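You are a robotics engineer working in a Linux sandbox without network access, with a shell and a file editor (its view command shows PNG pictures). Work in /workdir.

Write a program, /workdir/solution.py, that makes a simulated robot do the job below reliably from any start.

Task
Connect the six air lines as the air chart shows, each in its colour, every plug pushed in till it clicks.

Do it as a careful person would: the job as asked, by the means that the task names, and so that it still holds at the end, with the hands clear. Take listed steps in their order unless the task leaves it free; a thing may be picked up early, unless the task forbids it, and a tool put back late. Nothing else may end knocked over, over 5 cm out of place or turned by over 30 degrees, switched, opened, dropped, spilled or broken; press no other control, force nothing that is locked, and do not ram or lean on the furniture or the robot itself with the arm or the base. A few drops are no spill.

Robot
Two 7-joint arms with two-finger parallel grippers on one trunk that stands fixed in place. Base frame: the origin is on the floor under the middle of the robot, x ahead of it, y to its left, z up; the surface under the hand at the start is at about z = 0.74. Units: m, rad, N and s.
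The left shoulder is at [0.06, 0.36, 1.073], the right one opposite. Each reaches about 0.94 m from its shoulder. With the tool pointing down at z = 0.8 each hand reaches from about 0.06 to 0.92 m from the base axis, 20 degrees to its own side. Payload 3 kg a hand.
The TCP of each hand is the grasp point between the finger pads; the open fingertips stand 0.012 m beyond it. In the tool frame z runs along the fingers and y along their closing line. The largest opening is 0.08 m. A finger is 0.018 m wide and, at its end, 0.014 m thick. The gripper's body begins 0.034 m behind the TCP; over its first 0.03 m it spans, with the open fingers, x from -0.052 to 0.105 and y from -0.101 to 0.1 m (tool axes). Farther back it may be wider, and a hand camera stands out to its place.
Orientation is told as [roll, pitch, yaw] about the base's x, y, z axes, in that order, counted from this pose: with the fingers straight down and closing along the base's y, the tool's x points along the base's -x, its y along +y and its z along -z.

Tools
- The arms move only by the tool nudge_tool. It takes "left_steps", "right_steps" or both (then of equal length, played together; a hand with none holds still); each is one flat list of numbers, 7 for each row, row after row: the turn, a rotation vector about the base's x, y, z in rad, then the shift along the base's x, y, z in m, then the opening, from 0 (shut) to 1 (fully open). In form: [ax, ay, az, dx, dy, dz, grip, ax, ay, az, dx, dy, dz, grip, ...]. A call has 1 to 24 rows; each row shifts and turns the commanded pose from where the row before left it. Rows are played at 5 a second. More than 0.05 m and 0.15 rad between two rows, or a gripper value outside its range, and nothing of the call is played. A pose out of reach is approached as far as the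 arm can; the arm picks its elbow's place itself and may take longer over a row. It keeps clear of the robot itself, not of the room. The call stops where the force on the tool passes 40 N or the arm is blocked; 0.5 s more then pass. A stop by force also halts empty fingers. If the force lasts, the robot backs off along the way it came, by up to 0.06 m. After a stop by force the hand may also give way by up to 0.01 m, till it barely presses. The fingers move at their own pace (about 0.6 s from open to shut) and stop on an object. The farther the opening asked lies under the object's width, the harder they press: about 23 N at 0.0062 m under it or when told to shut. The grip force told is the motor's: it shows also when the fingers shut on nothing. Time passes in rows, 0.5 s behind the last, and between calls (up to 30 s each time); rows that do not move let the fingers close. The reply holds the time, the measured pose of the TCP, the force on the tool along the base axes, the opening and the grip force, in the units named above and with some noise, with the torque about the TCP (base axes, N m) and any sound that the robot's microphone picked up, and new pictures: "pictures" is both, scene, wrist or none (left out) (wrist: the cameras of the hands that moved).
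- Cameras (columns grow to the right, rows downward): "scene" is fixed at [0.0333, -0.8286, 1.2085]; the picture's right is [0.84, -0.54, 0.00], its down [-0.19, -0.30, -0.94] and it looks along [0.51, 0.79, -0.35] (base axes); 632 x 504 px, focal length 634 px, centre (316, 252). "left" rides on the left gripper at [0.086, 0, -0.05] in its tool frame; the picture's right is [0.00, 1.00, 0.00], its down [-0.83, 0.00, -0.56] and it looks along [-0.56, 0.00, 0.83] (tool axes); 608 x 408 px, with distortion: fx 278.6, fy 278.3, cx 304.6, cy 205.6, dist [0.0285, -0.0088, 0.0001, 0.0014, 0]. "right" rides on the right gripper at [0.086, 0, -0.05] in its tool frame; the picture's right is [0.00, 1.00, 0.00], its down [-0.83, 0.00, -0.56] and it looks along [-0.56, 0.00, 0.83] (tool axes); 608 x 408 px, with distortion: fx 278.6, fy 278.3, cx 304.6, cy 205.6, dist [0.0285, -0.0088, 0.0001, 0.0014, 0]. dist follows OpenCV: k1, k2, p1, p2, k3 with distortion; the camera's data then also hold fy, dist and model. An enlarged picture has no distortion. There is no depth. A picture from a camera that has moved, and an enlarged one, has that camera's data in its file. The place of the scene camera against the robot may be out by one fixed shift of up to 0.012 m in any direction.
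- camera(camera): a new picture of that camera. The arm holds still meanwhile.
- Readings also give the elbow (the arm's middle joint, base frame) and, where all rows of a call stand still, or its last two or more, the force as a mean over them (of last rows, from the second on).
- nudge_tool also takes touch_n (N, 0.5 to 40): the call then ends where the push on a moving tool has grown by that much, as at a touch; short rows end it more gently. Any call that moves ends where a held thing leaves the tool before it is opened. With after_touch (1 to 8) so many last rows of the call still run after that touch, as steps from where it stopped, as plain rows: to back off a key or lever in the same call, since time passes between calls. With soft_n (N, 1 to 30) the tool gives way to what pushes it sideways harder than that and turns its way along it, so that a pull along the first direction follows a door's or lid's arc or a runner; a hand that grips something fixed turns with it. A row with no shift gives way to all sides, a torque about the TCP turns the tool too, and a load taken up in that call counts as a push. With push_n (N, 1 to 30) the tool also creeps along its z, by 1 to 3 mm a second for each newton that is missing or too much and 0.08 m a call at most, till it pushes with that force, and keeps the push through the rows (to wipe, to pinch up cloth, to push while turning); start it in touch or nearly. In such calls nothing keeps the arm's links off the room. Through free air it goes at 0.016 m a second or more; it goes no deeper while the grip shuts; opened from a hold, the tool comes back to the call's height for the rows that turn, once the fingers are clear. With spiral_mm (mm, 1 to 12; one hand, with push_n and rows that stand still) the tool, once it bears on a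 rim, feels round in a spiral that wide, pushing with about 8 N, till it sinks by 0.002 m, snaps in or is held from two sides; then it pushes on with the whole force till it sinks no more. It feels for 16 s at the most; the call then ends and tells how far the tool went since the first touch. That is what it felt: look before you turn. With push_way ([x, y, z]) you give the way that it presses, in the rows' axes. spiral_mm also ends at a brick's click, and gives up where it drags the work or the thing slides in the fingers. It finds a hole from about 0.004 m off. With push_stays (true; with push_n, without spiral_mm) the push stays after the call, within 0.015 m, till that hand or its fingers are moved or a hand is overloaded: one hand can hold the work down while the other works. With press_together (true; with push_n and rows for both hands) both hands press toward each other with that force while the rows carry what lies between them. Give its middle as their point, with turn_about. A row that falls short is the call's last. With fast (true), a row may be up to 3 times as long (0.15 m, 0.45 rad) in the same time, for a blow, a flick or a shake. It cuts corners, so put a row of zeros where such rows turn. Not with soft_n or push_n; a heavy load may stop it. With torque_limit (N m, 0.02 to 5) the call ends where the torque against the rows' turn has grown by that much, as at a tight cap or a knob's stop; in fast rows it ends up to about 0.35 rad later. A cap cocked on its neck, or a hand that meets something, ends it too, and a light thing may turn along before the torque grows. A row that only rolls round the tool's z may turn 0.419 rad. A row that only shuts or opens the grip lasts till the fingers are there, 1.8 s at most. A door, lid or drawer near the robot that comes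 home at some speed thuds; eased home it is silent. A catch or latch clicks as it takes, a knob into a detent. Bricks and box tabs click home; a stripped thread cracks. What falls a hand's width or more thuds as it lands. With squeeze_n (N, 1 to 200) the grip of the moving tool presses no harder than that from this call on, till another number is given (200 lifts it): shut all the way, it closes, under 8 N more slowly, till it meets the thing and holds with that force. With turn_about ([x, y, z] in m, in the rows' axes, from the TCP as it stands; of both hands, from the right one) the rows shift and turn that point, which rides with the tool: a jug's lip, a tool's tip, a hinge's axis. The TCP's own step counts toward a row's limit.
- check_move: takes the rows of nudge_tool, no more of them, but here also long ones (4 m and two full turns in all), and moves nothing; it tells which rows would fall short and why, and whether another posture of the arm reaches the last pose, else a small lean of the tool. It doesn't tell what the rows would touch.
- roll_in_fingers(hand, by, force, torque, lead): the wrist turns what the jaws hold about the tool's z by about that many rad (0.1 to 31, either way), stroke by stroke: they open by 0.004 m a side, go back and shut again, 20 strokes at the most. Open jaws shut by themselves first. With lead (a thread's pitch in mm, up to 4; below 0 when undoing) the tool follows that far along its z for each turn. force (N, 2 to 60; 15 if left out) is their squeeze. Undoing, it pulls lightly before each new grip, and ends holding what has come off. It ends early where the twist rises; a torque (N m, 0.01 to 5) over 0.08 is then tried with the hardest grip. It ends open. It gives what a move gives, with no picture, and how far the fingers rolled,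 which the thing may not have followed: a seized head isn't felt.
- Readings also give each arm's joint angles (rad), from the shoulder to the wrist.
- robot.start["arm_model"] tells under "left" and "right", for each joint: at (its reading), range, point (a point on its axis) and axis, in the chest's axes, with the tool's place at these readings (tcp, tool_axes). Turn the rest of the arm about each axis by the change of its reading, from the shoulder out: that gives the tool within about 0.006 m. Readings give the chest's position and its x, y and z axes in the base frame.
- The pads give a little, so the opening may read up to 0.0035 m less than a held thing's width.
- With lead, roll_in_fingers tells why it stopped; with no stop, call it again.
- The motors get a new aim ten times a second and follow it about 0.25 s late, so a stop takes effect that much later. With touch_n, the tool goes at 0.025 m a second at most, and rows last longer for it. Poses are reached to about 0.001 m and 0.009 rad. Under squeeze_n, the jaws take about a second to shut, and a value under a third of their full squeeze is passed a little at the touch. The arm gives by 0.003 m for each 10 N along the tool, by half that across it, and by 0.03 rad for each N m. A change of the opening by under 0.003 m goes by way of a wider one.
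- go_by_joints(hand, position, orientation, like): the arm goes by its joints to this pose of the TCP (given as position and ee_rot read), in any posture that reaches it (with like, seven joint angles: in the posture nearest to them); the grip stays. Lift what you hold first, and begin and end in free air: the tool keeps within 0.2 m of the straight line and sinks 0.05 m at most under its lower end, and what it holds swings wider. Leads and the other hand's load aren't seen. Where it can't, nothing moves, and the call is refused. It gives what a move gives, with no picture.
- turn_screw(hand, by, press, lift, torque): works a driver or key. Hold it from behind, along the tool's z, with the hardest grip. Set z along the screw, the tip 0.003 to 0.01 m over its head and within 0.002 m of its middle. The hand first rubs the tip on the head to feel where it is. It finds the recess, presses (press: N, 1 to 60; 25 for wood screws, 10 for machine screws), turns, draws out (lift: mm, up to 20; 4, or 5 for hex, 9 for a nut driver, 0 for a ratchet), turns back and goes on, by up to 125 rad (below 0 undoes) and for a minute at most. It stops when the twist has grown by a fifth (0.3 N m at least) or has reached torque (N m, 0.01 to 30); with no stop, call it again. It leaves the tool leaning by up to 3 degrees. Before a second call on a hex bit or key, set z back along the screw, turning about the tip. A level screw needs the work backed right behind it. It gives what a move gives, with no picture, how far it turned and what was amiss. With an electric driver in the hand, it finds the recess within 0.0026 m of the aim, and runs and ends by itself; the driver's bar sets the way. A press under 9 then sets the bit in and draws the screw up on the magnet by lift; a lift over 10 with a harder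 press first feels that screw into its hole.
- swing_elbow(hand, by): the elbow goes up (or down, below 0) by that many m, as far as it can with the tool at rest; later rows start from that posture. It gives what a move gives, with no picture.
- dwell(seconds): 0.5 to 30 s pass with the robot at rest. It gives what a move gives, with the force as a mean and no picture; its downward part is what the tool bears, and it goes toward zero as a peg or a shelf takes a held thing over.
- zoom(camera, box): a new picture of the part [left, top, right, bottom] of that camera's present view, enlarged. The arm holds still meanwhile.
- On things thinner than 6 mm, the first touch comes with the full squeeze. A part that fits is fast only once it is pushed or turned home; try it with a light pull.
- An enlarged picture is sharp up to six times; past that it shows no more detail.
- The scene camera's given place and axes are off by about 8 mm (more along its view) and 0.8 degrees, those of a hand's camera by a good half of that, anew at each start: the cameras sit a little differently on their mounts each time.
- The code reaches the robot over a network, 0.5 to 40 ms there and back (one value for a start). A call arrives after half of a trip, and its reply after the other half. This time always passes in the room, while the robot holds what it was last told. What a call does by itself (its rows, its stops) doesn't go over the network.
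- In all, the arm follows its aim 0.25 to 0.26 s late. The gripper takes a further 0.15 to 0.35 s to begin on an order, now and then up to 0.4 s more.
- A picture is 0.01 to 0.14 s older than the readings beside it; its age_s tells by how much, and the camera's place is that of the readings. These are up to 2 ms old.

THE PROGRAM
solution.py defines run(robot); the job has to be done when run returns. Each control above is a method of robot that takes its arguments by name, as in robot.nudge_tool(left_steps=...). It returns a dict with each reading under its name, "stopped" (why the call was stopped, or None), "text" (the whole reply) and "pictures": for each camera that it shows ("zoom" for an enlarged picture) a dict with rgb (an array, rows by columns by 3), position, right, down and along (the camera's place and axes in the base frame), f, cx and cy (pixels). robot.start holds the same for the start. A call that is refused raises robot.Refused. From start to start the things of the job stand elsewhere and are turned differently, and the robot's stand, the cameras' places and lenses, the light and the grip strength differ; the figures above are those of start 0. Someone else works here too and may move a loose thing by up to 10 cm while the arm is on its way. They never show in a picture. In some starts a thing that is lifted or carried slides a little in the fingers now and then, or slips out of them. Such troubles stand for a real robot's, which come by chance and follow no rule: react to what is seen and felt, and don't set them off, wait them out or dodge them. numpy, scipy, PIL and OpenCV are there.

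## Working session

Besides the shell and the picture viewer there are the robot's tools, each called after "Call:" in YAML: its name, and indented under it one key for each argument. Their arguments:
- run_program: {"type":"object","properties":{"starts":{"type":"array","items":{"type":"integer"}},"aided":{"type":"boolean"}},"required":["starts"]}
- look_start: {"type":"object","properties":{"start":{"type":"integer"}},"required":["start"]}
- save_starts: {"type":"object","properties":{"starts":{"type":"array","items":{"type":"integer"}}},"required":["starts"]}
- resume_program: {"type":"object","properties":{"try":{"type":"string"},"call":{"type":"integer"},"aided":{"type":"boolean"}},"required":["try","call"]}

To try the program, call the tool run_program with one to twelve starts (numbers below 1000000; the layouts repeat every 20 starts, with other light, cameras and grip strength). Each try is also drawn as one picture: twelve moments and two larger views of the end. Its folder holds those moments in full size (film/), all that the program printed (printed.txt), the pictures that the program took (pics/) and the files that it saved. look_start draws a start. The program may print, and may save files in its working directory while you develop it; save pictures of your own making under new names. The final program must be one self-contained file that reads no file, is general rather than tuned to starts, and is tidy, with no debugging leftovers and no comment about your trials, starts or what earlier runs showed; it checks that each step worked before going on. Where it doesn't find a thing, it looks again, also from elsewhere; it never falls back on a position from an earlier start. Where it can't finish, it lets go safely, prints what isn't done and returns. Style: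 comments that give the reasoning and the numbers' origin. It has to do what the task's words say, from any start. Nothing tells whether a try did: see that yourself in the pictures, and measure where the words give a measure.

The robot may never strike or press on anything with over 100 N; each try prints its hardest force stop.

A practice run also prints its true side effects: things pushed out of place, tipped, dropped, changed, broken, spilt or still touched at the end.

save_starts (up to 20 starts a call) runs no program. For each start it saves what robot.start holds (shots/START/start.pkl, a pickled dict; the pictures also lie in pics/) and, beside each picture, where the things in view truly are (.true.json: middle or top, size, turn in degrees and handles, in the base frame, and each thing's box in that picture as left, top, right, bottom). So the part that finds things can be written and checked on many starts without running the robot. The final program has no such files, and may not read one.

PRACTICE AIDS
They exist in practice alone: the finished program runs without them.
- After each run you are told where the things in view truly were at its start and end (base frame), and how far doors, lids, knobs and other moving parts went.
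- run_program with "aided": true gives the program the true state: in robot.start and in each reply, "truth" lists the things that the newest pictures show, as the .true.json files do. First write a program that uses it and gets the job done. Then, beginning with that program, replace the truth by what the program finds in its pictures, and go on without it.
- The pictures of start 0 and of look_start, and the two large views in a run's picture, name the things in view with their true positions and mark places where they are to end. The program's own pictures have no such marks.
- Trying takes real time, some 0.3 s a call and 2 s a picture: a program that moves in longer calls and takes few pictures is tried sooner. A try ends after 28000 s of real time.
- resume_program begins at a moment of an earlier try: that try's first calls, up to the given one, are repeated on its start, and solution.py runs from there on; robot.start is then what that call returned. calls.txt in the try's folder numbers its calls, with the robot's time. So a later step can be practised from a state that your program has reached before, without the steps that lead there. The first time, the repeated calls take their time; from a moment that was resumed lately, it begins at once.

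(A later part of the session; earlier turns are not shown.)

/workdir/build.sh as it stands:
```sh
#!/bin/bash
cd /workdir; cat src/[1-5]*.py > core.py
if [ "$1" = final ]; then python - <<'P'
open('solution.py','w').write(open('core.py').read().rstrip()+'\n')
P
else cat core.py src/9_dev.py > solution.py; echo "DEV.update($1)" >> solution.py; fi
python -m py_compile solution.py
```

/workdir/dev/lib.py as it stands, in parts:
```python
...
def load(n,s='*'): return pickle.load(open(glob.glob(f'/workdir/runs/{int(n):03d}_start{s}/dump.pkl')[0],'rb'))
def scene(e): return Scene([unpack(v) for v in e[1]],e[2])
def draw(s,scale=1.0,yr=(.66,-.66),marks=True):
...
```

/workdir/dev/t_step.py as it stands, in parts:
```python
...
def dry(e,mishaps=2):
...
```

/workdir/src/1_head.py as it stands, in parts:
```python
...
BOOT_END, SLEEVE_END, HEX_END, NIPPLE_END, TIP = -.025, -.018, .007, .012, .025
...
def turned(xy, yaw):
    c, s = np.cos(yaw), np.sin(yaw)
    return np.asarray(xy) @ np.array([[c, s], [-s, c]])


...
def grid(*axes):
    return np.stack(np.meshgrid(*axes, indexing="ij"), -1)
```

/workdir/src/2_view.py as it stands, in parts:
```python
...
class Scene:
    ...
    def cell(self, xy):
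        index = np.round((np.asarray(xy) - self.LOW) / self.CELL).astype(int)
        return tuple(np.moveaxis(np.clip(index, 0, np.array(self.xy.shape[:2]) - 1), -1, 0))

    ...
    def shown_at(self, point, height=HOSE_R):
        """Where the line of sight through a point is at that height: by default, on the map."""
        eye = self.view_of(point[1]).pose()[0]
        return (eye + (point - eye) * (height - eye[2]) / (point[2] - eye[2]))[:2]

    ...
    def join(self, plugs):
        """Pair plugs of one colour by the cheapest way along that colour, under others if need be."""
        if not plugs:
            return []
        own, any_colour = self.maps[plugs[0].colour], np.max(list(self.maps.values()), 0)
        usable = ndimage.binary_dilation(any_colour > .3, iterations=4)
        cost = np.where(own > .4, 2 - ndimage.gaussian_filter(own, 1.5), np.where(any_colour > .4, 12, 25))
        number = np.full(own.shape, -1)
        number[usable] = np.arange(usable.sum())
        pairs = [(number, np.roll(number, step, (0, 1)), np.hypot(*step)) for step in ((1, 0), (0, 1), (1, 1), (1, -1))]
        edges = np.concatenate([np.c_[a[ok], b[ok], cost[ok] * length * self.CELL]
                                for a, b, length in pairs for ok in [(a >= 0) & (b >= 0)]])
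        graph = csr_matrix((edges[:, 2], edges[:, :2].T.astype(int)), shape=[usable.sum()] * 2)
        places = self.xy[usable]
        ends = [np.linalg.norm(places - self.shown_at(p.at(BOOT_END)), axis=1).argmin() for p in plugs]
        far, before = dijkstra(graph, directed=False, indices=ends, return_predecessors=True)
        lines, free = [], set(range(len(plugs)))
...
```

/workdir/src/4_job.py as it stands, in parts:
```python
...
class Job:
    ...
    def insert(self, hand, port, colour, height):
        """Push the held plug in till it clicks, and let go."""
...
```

View /workdir/v/w.png

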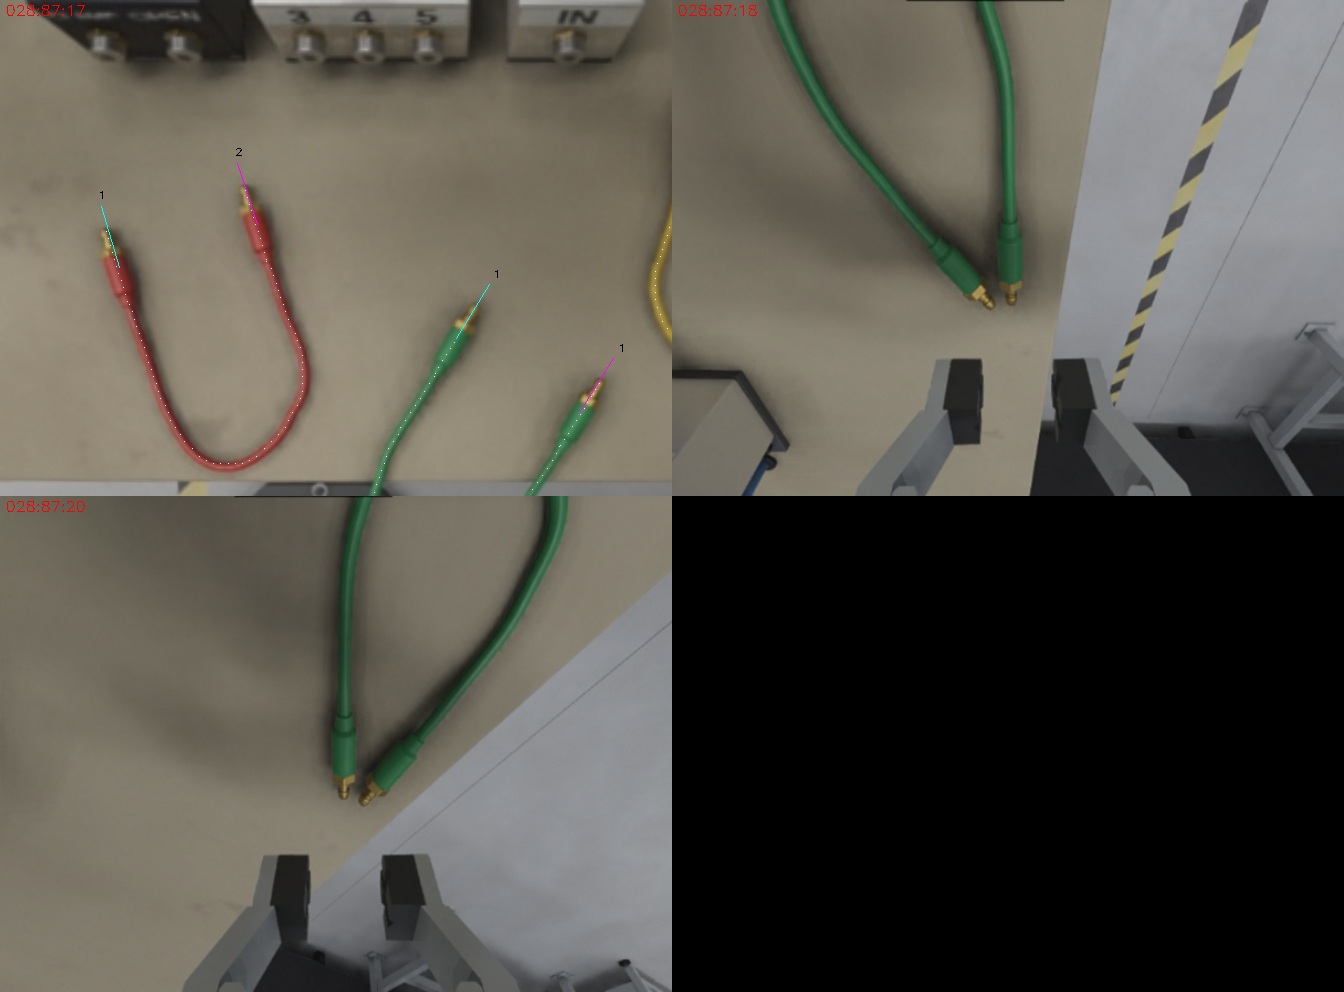

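```bash
cd /workdir; cat dev/lib.py; cat dev/t_step.py; python - <<'P'
import sys; sys.path.insert(0,'dev')
from lib import *
d=load('028','87')
for i in (17,19,21):
    s=scene(d[i])
    for l in s.lines:
        if l.colour=='green':
            print(i,[ (p.centre*1000).round() for p in l.plugs], len(l.course), len(l.grips))
cv2.imwrite('v/w.png',draw(scene(d[17]),1.6,(.66,.2)))
P
```

```text
import sys,pickle,glob,time; sys.path.insert(0,'/workdir')
from core import *
np.set_printoptions(precision=4,suppress=True,linewidth=170)
class H:
    def __init__(s,cal,tint=None,side=None): s.calibration=np.array(cal,float); s.bench_tint=tint; s.side=side
def unpack(d): return View({**d['data'],'rgb':cv2.imdecode(d['data']['rgb'],1)[:,:,::-1]},H(d['cal'],d['tint'],d['side']))
def img(d): return cv2.imdecode(d['data']['rgb'],1)
def load(n,s='*'): return pickle.load(open(glob.glob(f'/workdir/runs/{int(n):03d}_start{s}/dump.pkl')[0],'rb'))
def scene(e): return Scene([unpack(v) for v in e[1]],e[2])
def draw(s,scale=1.0,yr=(.66,-.66),marks=True):
    cells=grid(np.arange(.2,-.34,-.001/scale),np.arange(yr[0],yr[1],-.001/scale),[HOSE_R])[:,:,0]
    im=np.nan_to_num(np.where(cells[...,1:2]>0,*(v.colours(cells) for v in s.views)))[:,:,::-1].astype(np.uint8).copy()
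    px=lambda p:(int((yr[0]-p[1])*1000*scale),int((.2-p[0])*1000*scale))
    for l in s.lines if marks else []:
        for p in l.course[::3]: cv2.circle(im,px(p),0,(255,255,255),-1)
        for k,p in enumerate(l.plugs):
            if p.port: continue
            cv2.line(im,px(p.at(0)),px(p.at(.04)),(255,0,255) if k else (255,255,0),1);cv2.putText(im,'%d'%(p.misfit*100),px(p.at(.045)),0,.35,(0,0,0))
        if l.under: cv2.putText(im,l.colour[0]+'<'+''.join(o.colour[0] for o in l.under),px(l.course.mean(0)),0,.45,(0,0,0),1)
    return im
# dry-run the decision step on all recorded scenes
import sys; sys.path.insert(0,'dev')
from lib import *
import core,os
class R: start={'left_joint angles':[0]*7,'right_joint angles':[0]*7}
class Did(Exception): pass
def dry(e,mishaps=2):
    j=Job(R); vs=[]
    for h,d in zip(j.hands,e[1]):
        h.calibration=d['cal']; h.bench_tint=d['tint']; v=unpack(d); v.hand=h; vs.append(v)
    s=Scene(vs,e[2]); j.filled=s.filled
    out=[]
    fs=j.free_spot
    def spot(*a): r=fs(*a); out.append('spot %s'%(None if r is None else r[[0,1,5]].round(2))); return r
    j.free_spot=spot
    def take(h,g): out.append('%s takes %s %s %d back %.3f crowd %.0f'%(h.side,g.colour,(g.point[:2]*1000).round(),np.degrees(g.yaw),g.back,j.crowding(s,h,g))); raise Did
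    j.take=take
    todo=[i for i,r in enumerate(CHART) if not j.done(r) and i>=int(os.environ.get('FROM',0))]
    if len(s.filled)!=len(e[2]): out.append('LOST %s'%(set(e[2])-set(s.filled)))
    if todo:
        try: j.step(todo[0],s,mishaps)
        except Did: pass
        except Mishap as m: out.append('MISHAP %s'%m)
    return s,' '.join(l.colour[0]+str(len(l.plugs))+''.join('<'+o.colour[0] for o in l.under) for l in s.lines),out
if __name__=='__main__':
    D=load(sys.argv[1],sys.argv[2])
    for i,e in enumerate(D):
        if e[0]=='scene' and (len(sys.argv)<4 or str(i) in sys.argv[3:]): print(i,*dry(e)[1:])
17 [array([-82., 568.,   6.]), array([-74., 543.,   6.])] 108 2
17 [array([-162., -285.,    6.]), array([-208., -362.,    6.])] 223 30
19 [array([-82., 568.,   6.]), array([-74., 543.,   6.])] 111 2
19 [array([-162., -284.,    6.]), array([-208., -362.,    6.])] 223 30
21 [array([-82., 568.,   6.]), array([-74., 543.,   6.])] 112 2
21 [array([-162., -285.,    6.]), array([-208., -362.,    6.])] 223 30
```

View /workdir/v/w.png

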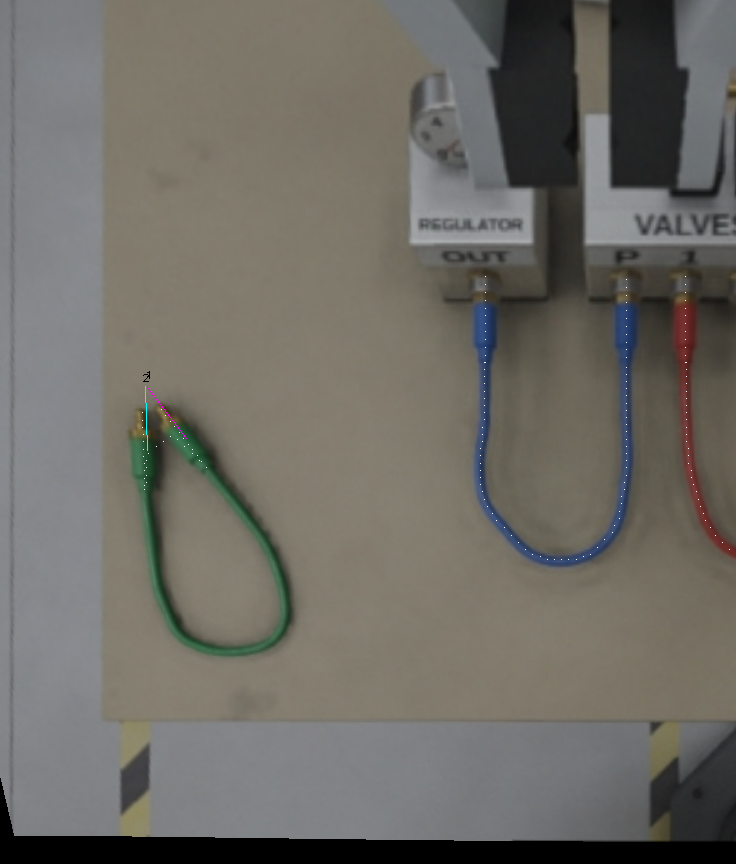

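```bash
cd /workdir; cat dev/t_all.py; nproc; cat > dev/t_trace.py <<'P'
# line tracing summary on all recorded scenes -> file
import sys; sys.path.insert(0,'dev')
from lib import *
from multiprocessing import Pool
def one(f):
    out=[]
    for i,e in enumerate(pickle.load(open(f,'rb'))):
        if e[0]=='scene':
            s=scene(e)
            out.append('%s %d %s'%(f.split('/')[-2],i,' '.join(sorted('%s%d%s:%d%s'%(l.colour[0],len(l.plugs),'' if l.loose else '*',len(l.course)>170,''.join('<'+o.colour[0] for o in l.under)) for l in s.lines))))
    return out
if __name__=='__main__':
    fs=sorted(f for n in sys.argv[2:] for f in glob.glob('runs/%s_*/dump.pkl'%n))
    with Pool() as p: open(sys.argv[1],'w').write('\n'.join(sum(p.map(one,fs,1),[]))+'\n')
P
time OMP_NUM_THREADS=1 python dev/t_trace.py /tmp/before.txt 028 027 026 021 017; wc -l /tmp/before.txt
```

```text
import sys,glob,re; sys.path.insert(0,'dev')
from t_step import *
for d in sorted(glob.glob('runs/01[79]_start*')):
    n,s=re.match(r'runs/(\d+)_start(\d+)',d).groups()
    if int(s)%2!=int(sys.argv[1]): continue
    D=load(n,s); sc=[(i,e) for i,e in enumerate(D) if e[0]=='scene']
    for i,e in sc[:5]:
        r=dry(e); print(n,s,i,r[0].plugs_shown,*r[1:],flush=True)
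2
Still running in the background as job /tmp/bash_jobs.1000/cee741a792a5 (pid 5497).
```

```bash
ps aux | grep t_trace | head; ls /workdir/runs/0{28,27,26,21,17}_*/dump.pkl | wc -l
```

```text
agent     5711  0.0  0.0   4320  2652 ?        S    01:14   0:00 grep t_trace
38
```

```bash
cd /workdir; python - <<'P'
p='src/2_view.py'; s=open(p).read()
old="""        number = np.full(own.shape, -1)
"""
new="""        sleeve = grid(np.arange(SLEEVE_END, HEX_END, .001), np.arange(-.008, .0081, .001))
        for plug in plugs:      # no short cut from sleeve to sleeve, where two lie close together
            cost[self.cell(self.shown_at(plug.centre) + turned(sleeve, plug.yaw))] = 25
        number = np.full(own.shape, -1)
"""
assert s.count(old)==1
open(p,'w').write(s.replace(old,new))
P
./build.sh ""; python - <<'P'
import sys; sys.path.insert(0,'dev')
from t_step import *
d=load('028','87')
for i in (17,19,21):
    s,a,b=dry(d[i]); print(a,b)
    for l in s.lines:
        if l.colour=='green':
            print(i,[ (p.centre*1000).round() for p in l.plugs], len(l.course), len(l.grips))
P
ls -la /tmp/before.txt
```

```text
r2 r2 g2 g2 b2 y2 ['spot [-0.12  0.56  0.  ]', 'left takes green [-124.  567.] 7 back 0.031 crowd 0']
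17 [array([-162., -285.,    6.]), array([-208., -362.,    6.])] 223 30
17 [array([-82., 568.,   6.]), array([-74., 543.,   6.])] 237 30
r2 r2 g2 g2 b2 y2 ['spot [-0.12  0.56  0.  ]', 'left takes green [-124.  567.] 7 back 0.031 crowd 0']
19 [array([-162., -284.,    6.]), array([-208., -362.,    6.])] 223 30
19 [array([-82., 568.,   6.]), array([-74., 543.,   6.])] 237 30
r2 r2 g2 g2 b2 y2 ['spot [-0.12  0.56  0.  ]', 'left takes green [-124.  567.] 6 back 0.031 crowd 0']
21 [array([-162., -285.,    6.]), array([-208., -362.,    6.])] 223 30
21 [array([-82., 568.,   6.]), array([-74., 543.,   6.])] 237 30
-rw-r--r-- 1 agent agent 0 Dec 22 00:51 /tmp/before.txt
```

```bash
cd /workdir; wc -l /tmp/before.txt; grep -E "[a-z]2\*?:0" /tmp/before.txt | head -30; (OMP_NUM_THREADS=1 python dev/t_trace.py /tmp/after.txt 028 027 026 021 017 > /tmp/after.log 2>&1 &)
```

```text
741 /tmp/before.txt
021_start60 48 b2*:1 g2*:1 g2:1 r2*:1<g r2:0 y2:1
028_start87 13 b2*:1 g2:0 g2:1 r2:1 r2:1 y2:1
028_start87 15 b2*:1 g2:0 g2:1 r2*:1 r2:1 y2:1
028_start87 17 b2*:1 g2:0 g2:1 r2*:1 r2:1 y2:1
028_start87 19 b2*:1 g2:0 g2:1 r2*:1 r2:1 y2:1
028_start87 21 b2*:1 g2:0 g2:1 r2*:1 r2:1 y2:1
028_start87 23 b2*:1 g2:0 g2:1 r2*:1 r2:1 y2:1
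028_start87 25 b2*:1 g2:0 g2:1 r2*:1 r2:1 y2:1
```

Call:
run_program:
  starts: [92,93,94,95,96,97,98,99,107,127,105,116]

```text
start 92: the program ran to its end; ended at 755 s after 291 calls; force stops 0; side effects: none; picture: runs/029_start92/film.png
truly, at the start (base frame, m): blue air line middle [0.348, 0.092, 0.743]; blue air plug middle [0.447, 0.095, 0.747], turned -115.0 degrees; blue air plug middle [0.41, 0.013, 0.747], turned -115.0 degrees; red air line middle [0.471, 0.341, 0.744]; red air plug middle [0.546, 0.408, 0.747], turned -75.0 degrees; red air plug middle [0.569, 0.321, 0.747], turned -75.0 degrees; green air line middle [0.444, 0.178, 0.744]; green air plug middle [0.518, 0.245, 0.747], turned -75.0 degrees; green air plug middle [0.542, 0.159, 0.747], turned -75.0 degrees; red air line middle [0.368, -0.258, 0.744]; red air plug middle [0.47, -0.272, 0.747], turned -123.0 degrees; red air plug middle [0.414, -0.345, 0.748], turned -124.0 degrees; green air line middle [0.47, -0.386, 0.744]; green air plug middle [0.569, -0.367, 0.747], turned -106.0 degrees; green air plug middle [0.542, -0.453, 0.747], turned -105.0 degrees; yellow air line middle [0.399, -0.139, 0.744]
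truly, at the end (base frame, m): blue air line middle [0.503, 0.21, 0.768]; blue air plug middle [0.592, 0.25, 0.776], turned -90.0 degrees; blue air plug middle [0.592, 0.169, 0.776], turned -90.0 degrees; red air line middle [0.504, 0.082, 0.768]; red air plug middle [0.592, 0.135, 0.776], turned -90.0 degrees; red air plug middle [0.592, 0.029, 0.776], turned -90.0 degrees; green air line middle [0.504, 0.043, 0.77]; green air plug middle [0.592, 0.101, 0.776], turned -90.0 degrees; green air plug middle [0.592, -0.015, 0.776], turned -90.0 degrees; red air line middle [0.508, -0.26, 0.767]; red air plug middle [0.592, -0.185, 0.776], turned -89.0 degrees; red air plug middle [0.592, -0.335, 0.776], turned -91.0 degrees; green air line middle [0.502, -0.265, 0.771]; green air plug middle [0.592, -0.229, 0.776], turned -90.0 degrees; green air plug middle [0.592, -0.301, 0.776], turned -90.0 degrees; yellow air line middle [0.503, -0.409, 0.768]
All six lines are connected.

start 93: the program ran to its end; ended at 712 s after 278 calls; force stops 0; side effects: none; picture: runs/029_start93/film.png
truly, at the start (base frame, m): blue air line middle [0.517, -0.003, 0.744]; blue air plug middle [0.597, 0.056, 0.747], turned -80.0 degrees; blue air plug middle [0.612, -0.033, 0.747], turned -80.0 degrees; red air line middle [0.52, 0.233, 0.744]; red air plug middle [0.6, 0.29, 0.747], turned -82.0 degrees; red air plug middle [0.617, 0.202, 0.747], turned -82.0 degrees; green air line middle [0.438, 0.119, 0.744]; green air plug middle [0.526, 0.153, 0.747], turned -97.0 degrees; green air plug middle [0.529, 0.085, 0.747], turned -85.0 degrees; red air line middle [0.469, -0.375, 0.744]; red air plug middle [0.556, -0.327, 0.747], turned -88.0 degrees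; red air plug middle [0.56, -0.417, 0.747], turned -87.0 degrees; green air line middle [0.45, -0.516, 0.744]; green air plug middle [0.536, -0.464, 0.747], turned -86.0 degrees; green air plug middle [0.542, -0.554, 0.747], turned -86.0 degrees; yellow air line middle [0.434, -0.251, 0.744]
truly, at the end (base frame, m): blue air line middle [0.553, 0.16, 0.77]; blue air plug middle [0.642, 0.2, 0.776], turned -90.0 degrees; blue air plug middle [0.642, 0.119, 0.776], turned -90.0 degrees; red air line middle [0.554, 0.032, 0.768]; red air plug middle [0.642, 0.085, 0.776], turned -90.0 degrees; red air plug middle [0.642, -0.021, 0.776], turned -90.0 degrees; green air line middle [0.554, -0.007, 0.771]; green air plug middle [0.642, 0.051, 0.776], turned -90.0 degrees; green air plug middle [0.642, -0.065, 0.776], turned -90.0 degrees; red air line middle [0.558, -0.311, 0.768]; red air plug middle [0.642, -0.235, 0.776], turned -89.0 degrees; red air plug middle [0.642, -0.385, 0.776], turned -90.0 degrees; green air line middle [0.552, -0.315, 0.771]; green air plug middle [0.642, -0.279, 0.776], turned -90.0 degrees; green air plug middle [0.642, -0.351, 0.776], turned -90.0 degrees; yellow air line middle [0.552, -0.459, 0.77]
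All six lines are connected.

start 94: the program ran to its end; ended at 695 s after 274 calls; force stops 0; side effects: none; picture: runs/029_start94/film.png
truly, at the start (base frame, m): blue air line middle [0.485, -0.025, 0.744]; blue air plug middle [0.544, 0.055, 0.747], turned -63.0 degrees; blue air plug middle [0.585, -0.025, 0.747], turned -63.0 degrees; red air line middle [0.534, 0.419, 0.744]; red air plug middle [0.627, 0.456, 0.747], turned -95.0 degrees; red air plug middle [0.62, 0.366, 0.747], turned -94.0 degrees; green air line middle [0.446, 0.217, 0.744]; green air plug middle [0.52, 0.284, 0.747], turned -75.0 degrees; green air plug middle [0.543, 0.197, 0.747], turned -75.0 degrees; red air line middle [0.345, -0.291, 0.743]; red air plug middle [0.416, -0.222, 0.747], turned -73.0 degrees; red air plug middle [0.443, -0.307, 0.747], turned -72.0 degrees; green air line middle [0.351, -0.414, 0.743]; green air plug middle [0.441, -0.37, 0.747], turned -91.0 degrees; green air plug middle [0.44, -0.46, 0.747], turned -91.0 degrees; yellow air line middle [0.458, -0.13, 0.744]
truly, at the end (base frame, m): blue air line middle [0.503, 0.26, 0.769]; blue air plug middle [0.592, 0.3, 0.776], turned -90.0 degrees; blue air plug middle [0.592, 0.219, 0.776], turned -90.0 degrees; red air line middle [0.504, 0.133, 0.766]; red air plug middle [0.592, 0.185, 0.776], turned -90.0 degrees; red air plug middle [0.592, 0.079, 0.776], turned -90.0 degrees; green air line middle [0.504, 0.093, 0.769]; green air plug middle [0.592, 0.151, 0.776], turned -90.0 degrees; green air plug middle [0.592, 0.035, 0.776], turned -90.0 degrees; red air line middle [0.508, -0.21, 0.767]; red air plug middle [0.592, -0.135, 0.776], turned -89.0 degrees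; red air plug middle [0.592, -0.285, 0.776], turned -91.0 degrees; green air line middle [0.502, -0.215, 0.77]; green air plug middle [0.592, -0.179, 0.776], turned -90.0 degrees; green air plug middle [0.592, -0.251, 0.776], turned -90.0 degrees; yellow air line middle [0.503, -0.359, 0.769]
All six lines are connected.

start 95: the program ran to its end; ended at 726 s after 290 calls; force stops 0; side effects: none; picture: runs/029_start95/film.png
truly, at the start (base frame, m): blue air line middle [0.432, 0.035, 0.744]; blue air plug middle [0.521, 0.082, 0.747], turned -89.0 degrees; blue air plug middle [0.521, -0.009, 0.747], turned -89.0 degrees; red air line middle [0.446, 0.355, 0.744]; red air plug middle [0.507, 0.434, 0.747], turned -64.0 degrees; red air plug middle [0.546, 0.353, 0.747], turned -64.0 degrees; green air line middle [0.4, 0.217, 0.744]; green air plug middle [0.5, 0.222, 0.747], turned -115.0 degrees; green air plug middle [0.463, 0.14, 0.747], turned -114.0 degrees; red air line middle [0.421, -0.27, 0.744]; red air plug middle [0.503, -0.212, 0.747], turned -81.0 degrees; red air plug middle [0.517, -0.301, 0.747], turned -81.0 degrees; green air line middle [0.399, -0.407, 0.744]; green air plug middle [0.498, -0.392, 0.747], turned -108.0 degrees; green air plug middle [0.47, -0.478, 0.747], turned -108.0 degrees; yellow air line middle [0.392, -0.075, 0.745]
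truly, at the end (base frame, m): blue air line middle [0.503, 0.26, 0.769]; blue air plug middle [0.592, 0.3, 0.776], turned -90.0 degrees; blue air plug middle [0.592, 0.219, 0.776], turned -90.0 degrees; red air line middle [0.504, 0.132, 0.768]; red air plug middle [0.592, 0.185, 0.776], turned -90.0 degrees; red air plug middle [0.592, 0.079, 0.776], turned -90.0 degrees; green air line middle [0.504, 0.093, 0.77]; green air plug middle [0.592, 0.151, 0.776], turned -90.0 degrees; green air plug middle [0.592, 0.035, 0.776], turned -90.0 degrees; red air line middle [0.508, -0.21, 0.768]; red air plug middle [0.592, -0.135, 0.776], turned -89.0 degrees; red air plug middle [0.592, -0.285, 0.776], turned -91.0 degrees; green air line middle [0.502, -0.215, 0.771]; green air plug middle [0.592, -0.179, 0.776], turned -90.0 degrees; green air plug middle [0.592, -0.251, 0.776], turned -90.0 degrees; yellow air line middle [0.503, -0.36, 0.77]
All six lines are connected.

start 96: the program ran to its end; ended at 1083 s after 366 calls; force stops 0; side effects: none; picture: runs/029_start96/film.png
truly, at the start (base frame, m): blue air line middle [0.251, 0.19, 0.744]; blue air plug middle [0.349, 0.206, 0.748], turned -108.0 degrees; blue air plug middle [0.322, 0.119, 0.747], turned -109.0 degrees; red air line middle [0.321, 0.312, 0.744]; red air plug middle [0.389, 0.385, 0.747], turned -70.0 degrees; red air plug middle [0.42, 0.3, 0.747], turned -70.0 degrees; green air line middle [0.368, 0.2, 0.744]; green air plug middle [0.467, 0.217, 0.747], turned -107.0 degrees; green air plug middle [0.44, 0.131, 0.747], turned -107.0 degrees; red air line middle [0.284, -0.157, 0.744]; red air plug middle [0.363, -0.095, 0.747], turned -78.0 degrees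; red air plug middle [0.381, -0.183, 0.747], turned -78.0 degrees; green air line middle [0.357, -0.339, 0.744]; green air plug middle [0.457, -0.333, 0.747], turned -114.0 degrees; green air plug middle [0.42, -0.416, 0.747], turned -114.0 degrees; yellow air line middle [0.352, -0.053, 0.748]
truly, at the end (base frame, m): blue air line middle [0.403, 0.31, 0.767]; blue air plug middle [0.492, 0.35, 0.776], turned -90.0 degrees; blue air plug middle [0.492, 0.269, 0.775], turned -90.0 degrees; red air line middle [0.404, 0.182, 0.768]; red air plug middle [0.492, 0.235, 0.776], turned -90.0 degrees; red air plug middle [0.492, 0.129, 0.776], turned -90.0 degrees; green air line middle [0.404, 0.143, 0.77]; green air plug middle [0.492, 0.201, 0.776], turned -90.0 degrees; green air plug middle [0.492, 0.085, 0.776], turned -90.0 degrees; red air line middle [0.408, -0.16, 0.767]; red air plug middle [0.492, -0.085, 0.776], turned -89.0 degrees; red air plug middle [0.492, -0.235, 0.776], turned -90.0 degrees; green air line middle [0.402, -0.165, 0.771]; green air plug middle [0.492, -0.129, 0.776], turned -90.0 degrees; green air plug middle [0.492, -0.201, 0.776], turned -90.0 degrees; yellow air line middle [0.403, -0.315, 0.774]
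All six lines are connected.

start 97: the program ran to its end; ended at 748 s after 289 calls; force stops 0; side effects: none; picture: runs/029_start97/film.png
truly, at the start (base frame, m): blue air line middle [0.348, 0.114, 0.743]; blue air plug middle [0.447, 0.125, 0.747], turned -110.0 degrees; blue air plug middle [0.416, 0.041, 0.747], turned -110.0 degrees; red air line middle [0.467, 0.321, 0.744]; red air plug middle [0.533, 0.396, 0.747], turned -68.0 degrees; red air plug middle [0.567, 0.312, 0.747], turned -68.0 degrees; green air line middle [0.376, 0.261, 0.745]; green air plug middle [0.443, 0.336, 0.747], turned -69.0 degrees; green air plug middle [0.475, 0.252, 0.747], turned -68.0 degrees; red air line middle [0.359, -0.191, 0.744]; red air plug middle [0.459, -0.182, 0.747], turned -112.0 degrees; red air plug middle [0.426, -0.266, 0.747], turned -111.0 degrees; green air line middle [0.45, -0.331, 0.744]; green air plug middle [0.544, -0.296, 0.747], turned -96.0 degrees; green air plug middle [0.534, -0.385, 0.747], turned -96.0 degrees; yellow air line middle [0.326, -0.083, 0.74]
truly, at the end (base frame, m): blue air line middle [0.503, 0.31, 0.769]; blue air plug middle [0.592, 0.35, 0.776], turned -90.0 degrees; blue air plug middle [0.592, 0.269, 0.776], turned -90.0 degrees; red air line middle [0.504, 0.183, 0.768]; red air plug middle [0.592, 0.235, 0.776], turned -90.0 degrees; red air plug middle [0.592, 0.129, 0.776], turned -90.0 degrees; green air line middle [0.504, 0.143, 0.77]; green air plug middle [0.592, 0.201, 0.776], turned -90.0 degrees; green air plug middle [0.592, 0.085, 0.776], turned -90.0 degrees; red air line middle [0.508, -0.161, 0.768]; red air plug middle [0.592, -0.085, 0.776], turned -89.0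 degrees; red air plug middle [0.592, -0.235, 0.776], turned -91.0 degrees; green air line middle [0.502, -0.165, 0.771]; green air plug middle [0.592, -0.129, 0.776], turned -90.0 degrees; green air plug middle [0.592, -0.201, 0.776], turned -90.0 degrees; yellow air line middle [0.503, -0.309, 0.77]
All six lines are connected.

start 98: the program ran to its end; ended at 747 s after 293 calls; force stops 0; side effects: none; picture: runs/029_start98/film.png
truly, at the start (base frame, m): blue air line middle [0.3, 0.0, 0.743]; blue air plug middle [0.396, 0.01, 0.747], turned -111.0 degrees; blue air plug middle [0.374, -0.062, 0.747], turned -103.0 degrees; red air line middle [0.414, 0.352, 0.744]; red air plug middle [0.513, 0.341, 0.747], turned -123.0 degrees; red air plug middle [0.464, 0.266, 0.747], turned -123.0 degrees; green air line middle [0.373, 0.102, 0.744]; green air plug middle [0.448, 0.164, 0.747], turned -80.0 degrees; green air plug middle [0.473, 0.077, 0.747], turned -79.0 degrees; red air line middle [0.377, -0.21, 0.744]; red air plug middle [0.471, -0.179, 0.747], turned -98.0 degrees; red air plug middle [0.459, -0.268, 0.747], turned -98.0 degrees; green air line middle [0.359, -0.351, 0.744]; green air plug middle [0.45, -0.31, 0.747], turned -93.0 degrees; green air plug middle [0.446, -0.4, 0.747], turned -93.0 degrees; yellow air line middle [0.407, -0.061, 0.749]
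truly, at the end (base frame, m): blue air line middle [0.453, 0.21, 0.77]; blue air plug middle [0.542, 0.25, 0.776], turned -90.0 degrees; blue air plug middle [0.542, 0.169, 0.776], turned -90.0 degrees; red air line middle [0.454, 0.083, 0.767]; red air plug middle [0.542, 0.135, 0.776], turned -90.0 degrees; red air plug middle [0.542, 0.029, 0.776], turned -90.0 degrees; green air line middle [0.454, 0.043, 0.77]; green air plug middle [0.542, 0.101, 0.776], turned -90.0 degrees; green air plug middle [0.542, -0.015, 0.776], turned -90.0 degrees; red air line middle [0.458, -0.26, 0.767]; red air plug middle [0.542, -0.185, 0.776], turned -89.0 degrees; red air plug middle [0.542, -0.335, 0.776], turned -91.0 degrees; green air line middle [0.452, -0.265, 0.771]; green air plug middle [0.542, -0.229, 0.776], turned -90.0 degrees; green air plug middle [0.542, -0.301, 0.776], turned -90.0 degrees; yellow air line middle [0.452, -0.41, 0.775]
All six lines are connected.

start 99: the program ran to its end; ended at 653 s after 259 calls; force stops 0; side effects: none; picture: runs/029_start99/film.png
truly, at the start (base frame, m): blue air line middle [0.504, 0.185, 0.744]; blue air plug middle [0.607, 0.199, 0.747], turned -108.0 degrees; blue air plug middle [0.565, 0.104, 0.747], turned -115.0 degrees; red air line middle [0.664, 0.492, 0.744]; red air plug middle [0.758, 0.528, 0.747], turned -96.0 degrees; red air plug middle [0.749, 0.438, 0.747], turned -96.0 degrees; green air line middle [0.521, 0.201, 0.753]; green air plug middle [0.571, 0.283, 0.747], turned -57.0 degrees; green air plug middle [0.608, 0.234, 0.748], turned -42.0 degrees; red air line middle [0.542, -0.137, 0.744]; red air plug middle [0.622, -0.077, 0.747], turned -80.0 degrees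; red air plug middle [0.638, -0.166, 0.747], turned -80.0 degrees; green air line middle [0.461, -0.342, 0.744]; green air plug middle [0.554, -0.304, 0.747], turned -95.0 degrees; green air plug middle [0.547, -0.393, 0.747], turned -95.0 degrees; yellow air line middle [0.495, 0.066, 0.744]
truly, at the end (base frame, m): blue air line middle [0.603, 0.31, 0.768]; blue air plug middle [0.692, 0.35, 0.776], turned -90.0 degrees; blue air plug middle [0.692, 0.269, 0.776], turned -90.0 degrees; red air line middle [0.604, 0.182, 0.765]; red air plug middle [0.692, 0.235, 0.776], turned -90.0 degrees; red air plug middle [0.692, 0.129, 0.776], turned -89.0 degrees; green air line middle [0.604, 0.143, 0.768]; green air plug middle [0.692, 0.201, 0.776], turned -90.0 degrees; green air plug middle [0.692, 0.085, 0.776], turned -89.0 degrees; red air line middle [0.608, -0.16, 0.767]; red air plug middle [0.692, -0.085, 0.776], turned -89.0 degrees; red air plug middle [0.692, -0.235, 0.776], turned -91.0 degrees; green air line middle [0.602, -0.165, 0.771]; green air plug middle [0.692, -0.129, 0.776], turned -90.0 degrees; green air plug middle [0.692, -0.201, 0.776], turned -90.0 degrees; yellow air line middle [0.603, -0.309, 0.768]
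All six lines are connected.

start 107: the program ran to its end; ended at 709 s after 280 calls; force stops 0; side effects: none; picture: runs/029_start107/film.png
truly, at the start (base frame, m): blue air line middle [0.432, 0.138, 0.744]; blue air plug middle [0.526, 0.17, 0.747], turned -98.0 degrees; blue air plug middle [0.514, 0.081, 0.747], turned -98.0 degrees; red air line middle [0.593, 0.538, 0.744]; red air plug middle [0.691, 0.553, 0.747], turned -108.0 degrees; red air plug middle [0.664, 0.467, 0.747], turned -108.0 degrees; green air line middle [0.51, 0.258, 0.744]; green air plug middle [0.596, 0.309, 0.747], turned -86.0 degrees; green air plug middle [0.602, 0.219, 0.747], turned -86.0 degrees; red air line middle [0.464, -0.094, 0.744]; red air plug middle [0.535, -0.025, 0.747], turned -73.0 degrees; red air plug middle [0.562, -0.111, 0.747], turned -72.0 degrees; green air line middle [0.392, -0.229, 0.741]; green air plug middle [0.491, -0.236, 0.747], turned -121.0 degrees; green air plug middle [0.445, -0.313, 0.747], turned -120.0 degrees; yellow air line middle [0.53, 0.108, 0.748]
truly, at the end (base frame, m): blue air line middle [0.553, 0.36, 0.77]; blue air plug middle [0.642, 0.4, 0.776], turned -90.0 degrees; blue air plug middle [0.642, 0.319, 0.776], turned -90.0 degrees; red air line middle [0.554, 0.233, 0.765]; red air plug middle [0.642, 0.285, 0.776], turned -90.0 degrees; red air plug middle [0.642, 0.179, 0.776], turned -90.0 degrees; green air line middle [0.554, 0.193, 0.769]; green air plug middle [0.642, 0.251, 0.776], turned -90.0 degrees; green air plug middle [0.642, 0.135, 0.776], turned -90.0 degrees; red air line middle [0.558, -0.11, 0.768]; red air plug middle [0.642, -0.035, 0.776], turned -90.0 degrees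; red air plug middle [0.642, -0.185, 0.776], turned -91.0 degrees; green air line middle [0.552, -0.115, 0.771]; green air plug middle [0.642, -0.079, 0.776], turned -90.0 degrees; green air plug middle [0.642, -0.151, 0.776], turned -90.0 degrees; yellow air line middle [0.553, -0.26, 0.775]
All six lines are connected.

start 127: the program ran to its end; ended at 977 s after 370 calls; force stops 0; side effects: none; picture: runs/029_start127/film.png
truly, at the start (base frame, m): blue air line middle [0.432, 0.138, 0.744]; blue air plug middle [0.526, 0.17, 0.747], turned -98.0 degrees; blue air plug middle [0.514, 0.081, 0.747], turned -98.0 degrees; red air line middle [0.593, 0.538, 0.744]; red air plug middle [0.691, 0.553, 0.747], turned -108.0 degrees; red air plug middle [0.664, 0.467, 0.747], turned -108.0 degrees; green air line middle [0.51, 0.258, 0.744]; green air plug middle [0.596, 0.309, 0.747], turned -86.0 degrees; green air plug middle [0.602, 0.219, 0.747], turned -86.0 degrees; red air line middle [0.464, -0.094, 0.744]; red air plug middle [0.535, -0.025, 0.747], turned -73.0 degrees; red air plug middle [0.562, -0.111, 0.747], turned -72.0 degrees; green air line middle [0.392, -0.229, 0.741]; green air plug middle [0.491, -0.236, 0.747], turned -121.0 degrees; green air plug middle [0.445, -0.313, 0.747], turned -120.0 degrees; yellow air line middle [0.53, 0.108, 0.748]
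truly, at the end (base frame, m): blue air line middle [0.553, 0.36, 0.768]; blue air plug middle [0.642, 0.4, 0.776], turned -90.0 degrees; blue air plug middle [0.642, 0.319, 0.776], turned -90.0 degrees; red air line middle [0.554, 0.233, 0.765]; red air plug middle [0.642, 0.285, 0.776], turned -90.0 degrees; red air plug middle [0.642, 0.179, 0.776], turned -90.0 degrees; green air line middle [0.554, 0.194, 0.768]; green air plug middle [0.642, 0.251, 0.776], turned -90.0 degrees; green air plug middle [0.642, 0.135, 0.776], turned -90.0 degrees; red air line middle [0.558, -0.11, 0.767]; red air plug middle [0.642, -0.035, 0.776], turned -89.0 degrees; red air plug middle [0.642, -0.185, 0.776], turned -90.0 degrees; green air line middle [0.552, -0.115, 0.771]; green air plug middle [0.642, -0.079, 0.776], turned -90.0 degrees; green air plug middle [0.642, -0.151, 0.776], turned -90.0 degrees; yellow air line middle [0.553, -0.26, 0.774]
Trying again: the hand came down on something beside the green line.
Trying again: the hand came down on something beside the green line.
Trying again: the yellow line is not where it was seen.
All six lines are connected.

start 105: the program ran to its end; ended at 644 s after 259 calls; force stops 0; side effects: none; picture: runs/029_start105/film.png
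truly, at the start (base frame, m): blue air line middle [0.318, 0.028, 0.744]; blue air plug middle [0.401, 0.084, 0.747], turned -83.0 degrees; blue air plug middle [0.412, -0.006, 0.747], turned -83.0 degrees; red air line middle [0.406, 0.384, 0.744]; red air plug middle [0.506, 0.378, 0.747], turned -120.0 degrees; red air plug middle [0.461, 0.3, 0.747], turned -120.0 degrees; green air line middle [0.396, 0.186, 0.744]; green air plug middle [0.479, 0.242, 0.747], turned -83.0 degrees; green air plug middle [0.49, 0.152, 0.747], turned -83.0 degrees; red air line middle [0.365, -0.222, 0.744]; red air plug middle [0.452, -0.174, 0.747], turned -88.0 degrees; red air plug middle [0.455, -0.264, 0.747], turned -88.0 degrees; green air line middle [0.413, -0.494, 0.744]; green air plug middle [0.492, -0.432, 0.747], turned -79.0 degrees; green air plug middle [0.509, -0.521, 0.747], turned -79.0 degrees; yellow air line middle [0.434, -0.115, 0.744]
truly, at the end (base frame, m): blue air line middle [0.453, 0.21, 0.77]; blue air plug middle [0.542, 0.25, 0.776], turned -90.0 degrees; blue air plug middle [0.542, 0.169, 0.776], turned -90.0 degrees; red air line middle [0.454, 0.082, 0.767]; red air plug middle [0.542, 0.135, 0.776], turned -90.0 degrees; red air plug middle [0.542, 0.029, 0.776], turned -90.0 degrees; green air line middle [0.454, 0.043, 0.769]; green air plug middle [0.542, 0.101, 0.776], turned -90.0 degrees; green air plug middle [0.542, -0.015, 0.775], turned -90.0 degrees; red air line middle [0.458, -0.26, 0.768]; red air plug middle [0.542, -0.185, 0.776], turned -89.0 degrees; red air plug middle [0.542, -0.335, 0.776], turned -91.0 degrees; green air line middle [0.452, -0.265, 0.771]; green air plug middle [0.542, -0.229, 0.776], turned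 -90.0 degrees; green air plug middle [0.542, -0.301, 0.776], turned -90.0 degrees; yellow air line middle [0.453, -0.409, 0.768]
All six lines are connected.

start 116: the program ran to its end; ended at 1011 s after 348 calls; force stops 0; side effects: none; picture: runs/029_start116/film.png
truly, at the start (base frame, m): blue air line middle [0.251, 0.19, 0.744]; blue air plug middle [0.349, 0.206, 0.748], turned -108.0 degrees; blue air plug middle [0.322, 0.119, 0.747], turned -109.0 degrees; red air line middle [0.321, 0.312, 0.744]; red air plug middle [0.389, 0.385, 0.747], turned -70.0 degrees; red air plug middle [0.42, 0.3, 0.747], turned -70.0 degrees; green air line middle [0.368, 0.2, 0.744]; green air plug middle [0.467, 0.217, 0.747], turned -107.0 degrees; green air plug middle [0.44, 0.131, 0.747], turned -107.0 degrees; red air line middle [0.284, -0.157, 0.744]; red air plug middle [0.363, -0.095, 0.747], turned -78.0 degrees; red air plug middle [0.381, -0.183, 0.747], turned -78.0 degrees; green air line middle [0.357, -0.339, 0.744]; green air plug middle [0.457, -0.333, 0.747], turned -114.0 degrees; green air plug middle [0.42, -0.416, 0.747], turned -114.0 degrees; yellow air line middle [0.352, -0.053, 0.748]
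truly, at the end (base frame, m): blue air line middle [0.403, 0.309, 0.769]; blue air plug middle [0.492, 0.35, 0.776], turned -90.0 degrees; blue air plug middle [0.492, 0.269, 0.776], turned -90.0 degrees; red air line middle [0.404, 0.183, 0.766]; red air plug middle [0.492, 0.235, 0.776], turned -90.0 degrees; red air plug middle [0.492, 0.129, 0.776], turned -90.0 degrees; green air line middle [0.405, 0.143, 0.768]; green air plug middle [0.492, 0.201, 0.776], turned -90.0 degrees; green air plug middle [0.492, 0.085, 0.776], turned -90.0 degrees; red air line middle [0.408, -0.16, 0.768]; red air plug middle [0.492, -0.085, 0.776], turned -89.0 degrees; red air plug middle [0.492, -0.235, 0.776], turned -90.0 degrees; green air line middle [0.402, -0.165, 0.771]; green air plug middle [0.492, -0.129, 0.776], turned -90.0 degrees; green air plug middle [0.492, -0.201, 0.776], turned -90.0 degrees; yellow air line middle [0.403, -0.315, 0.773]
All six lines are connected.
```

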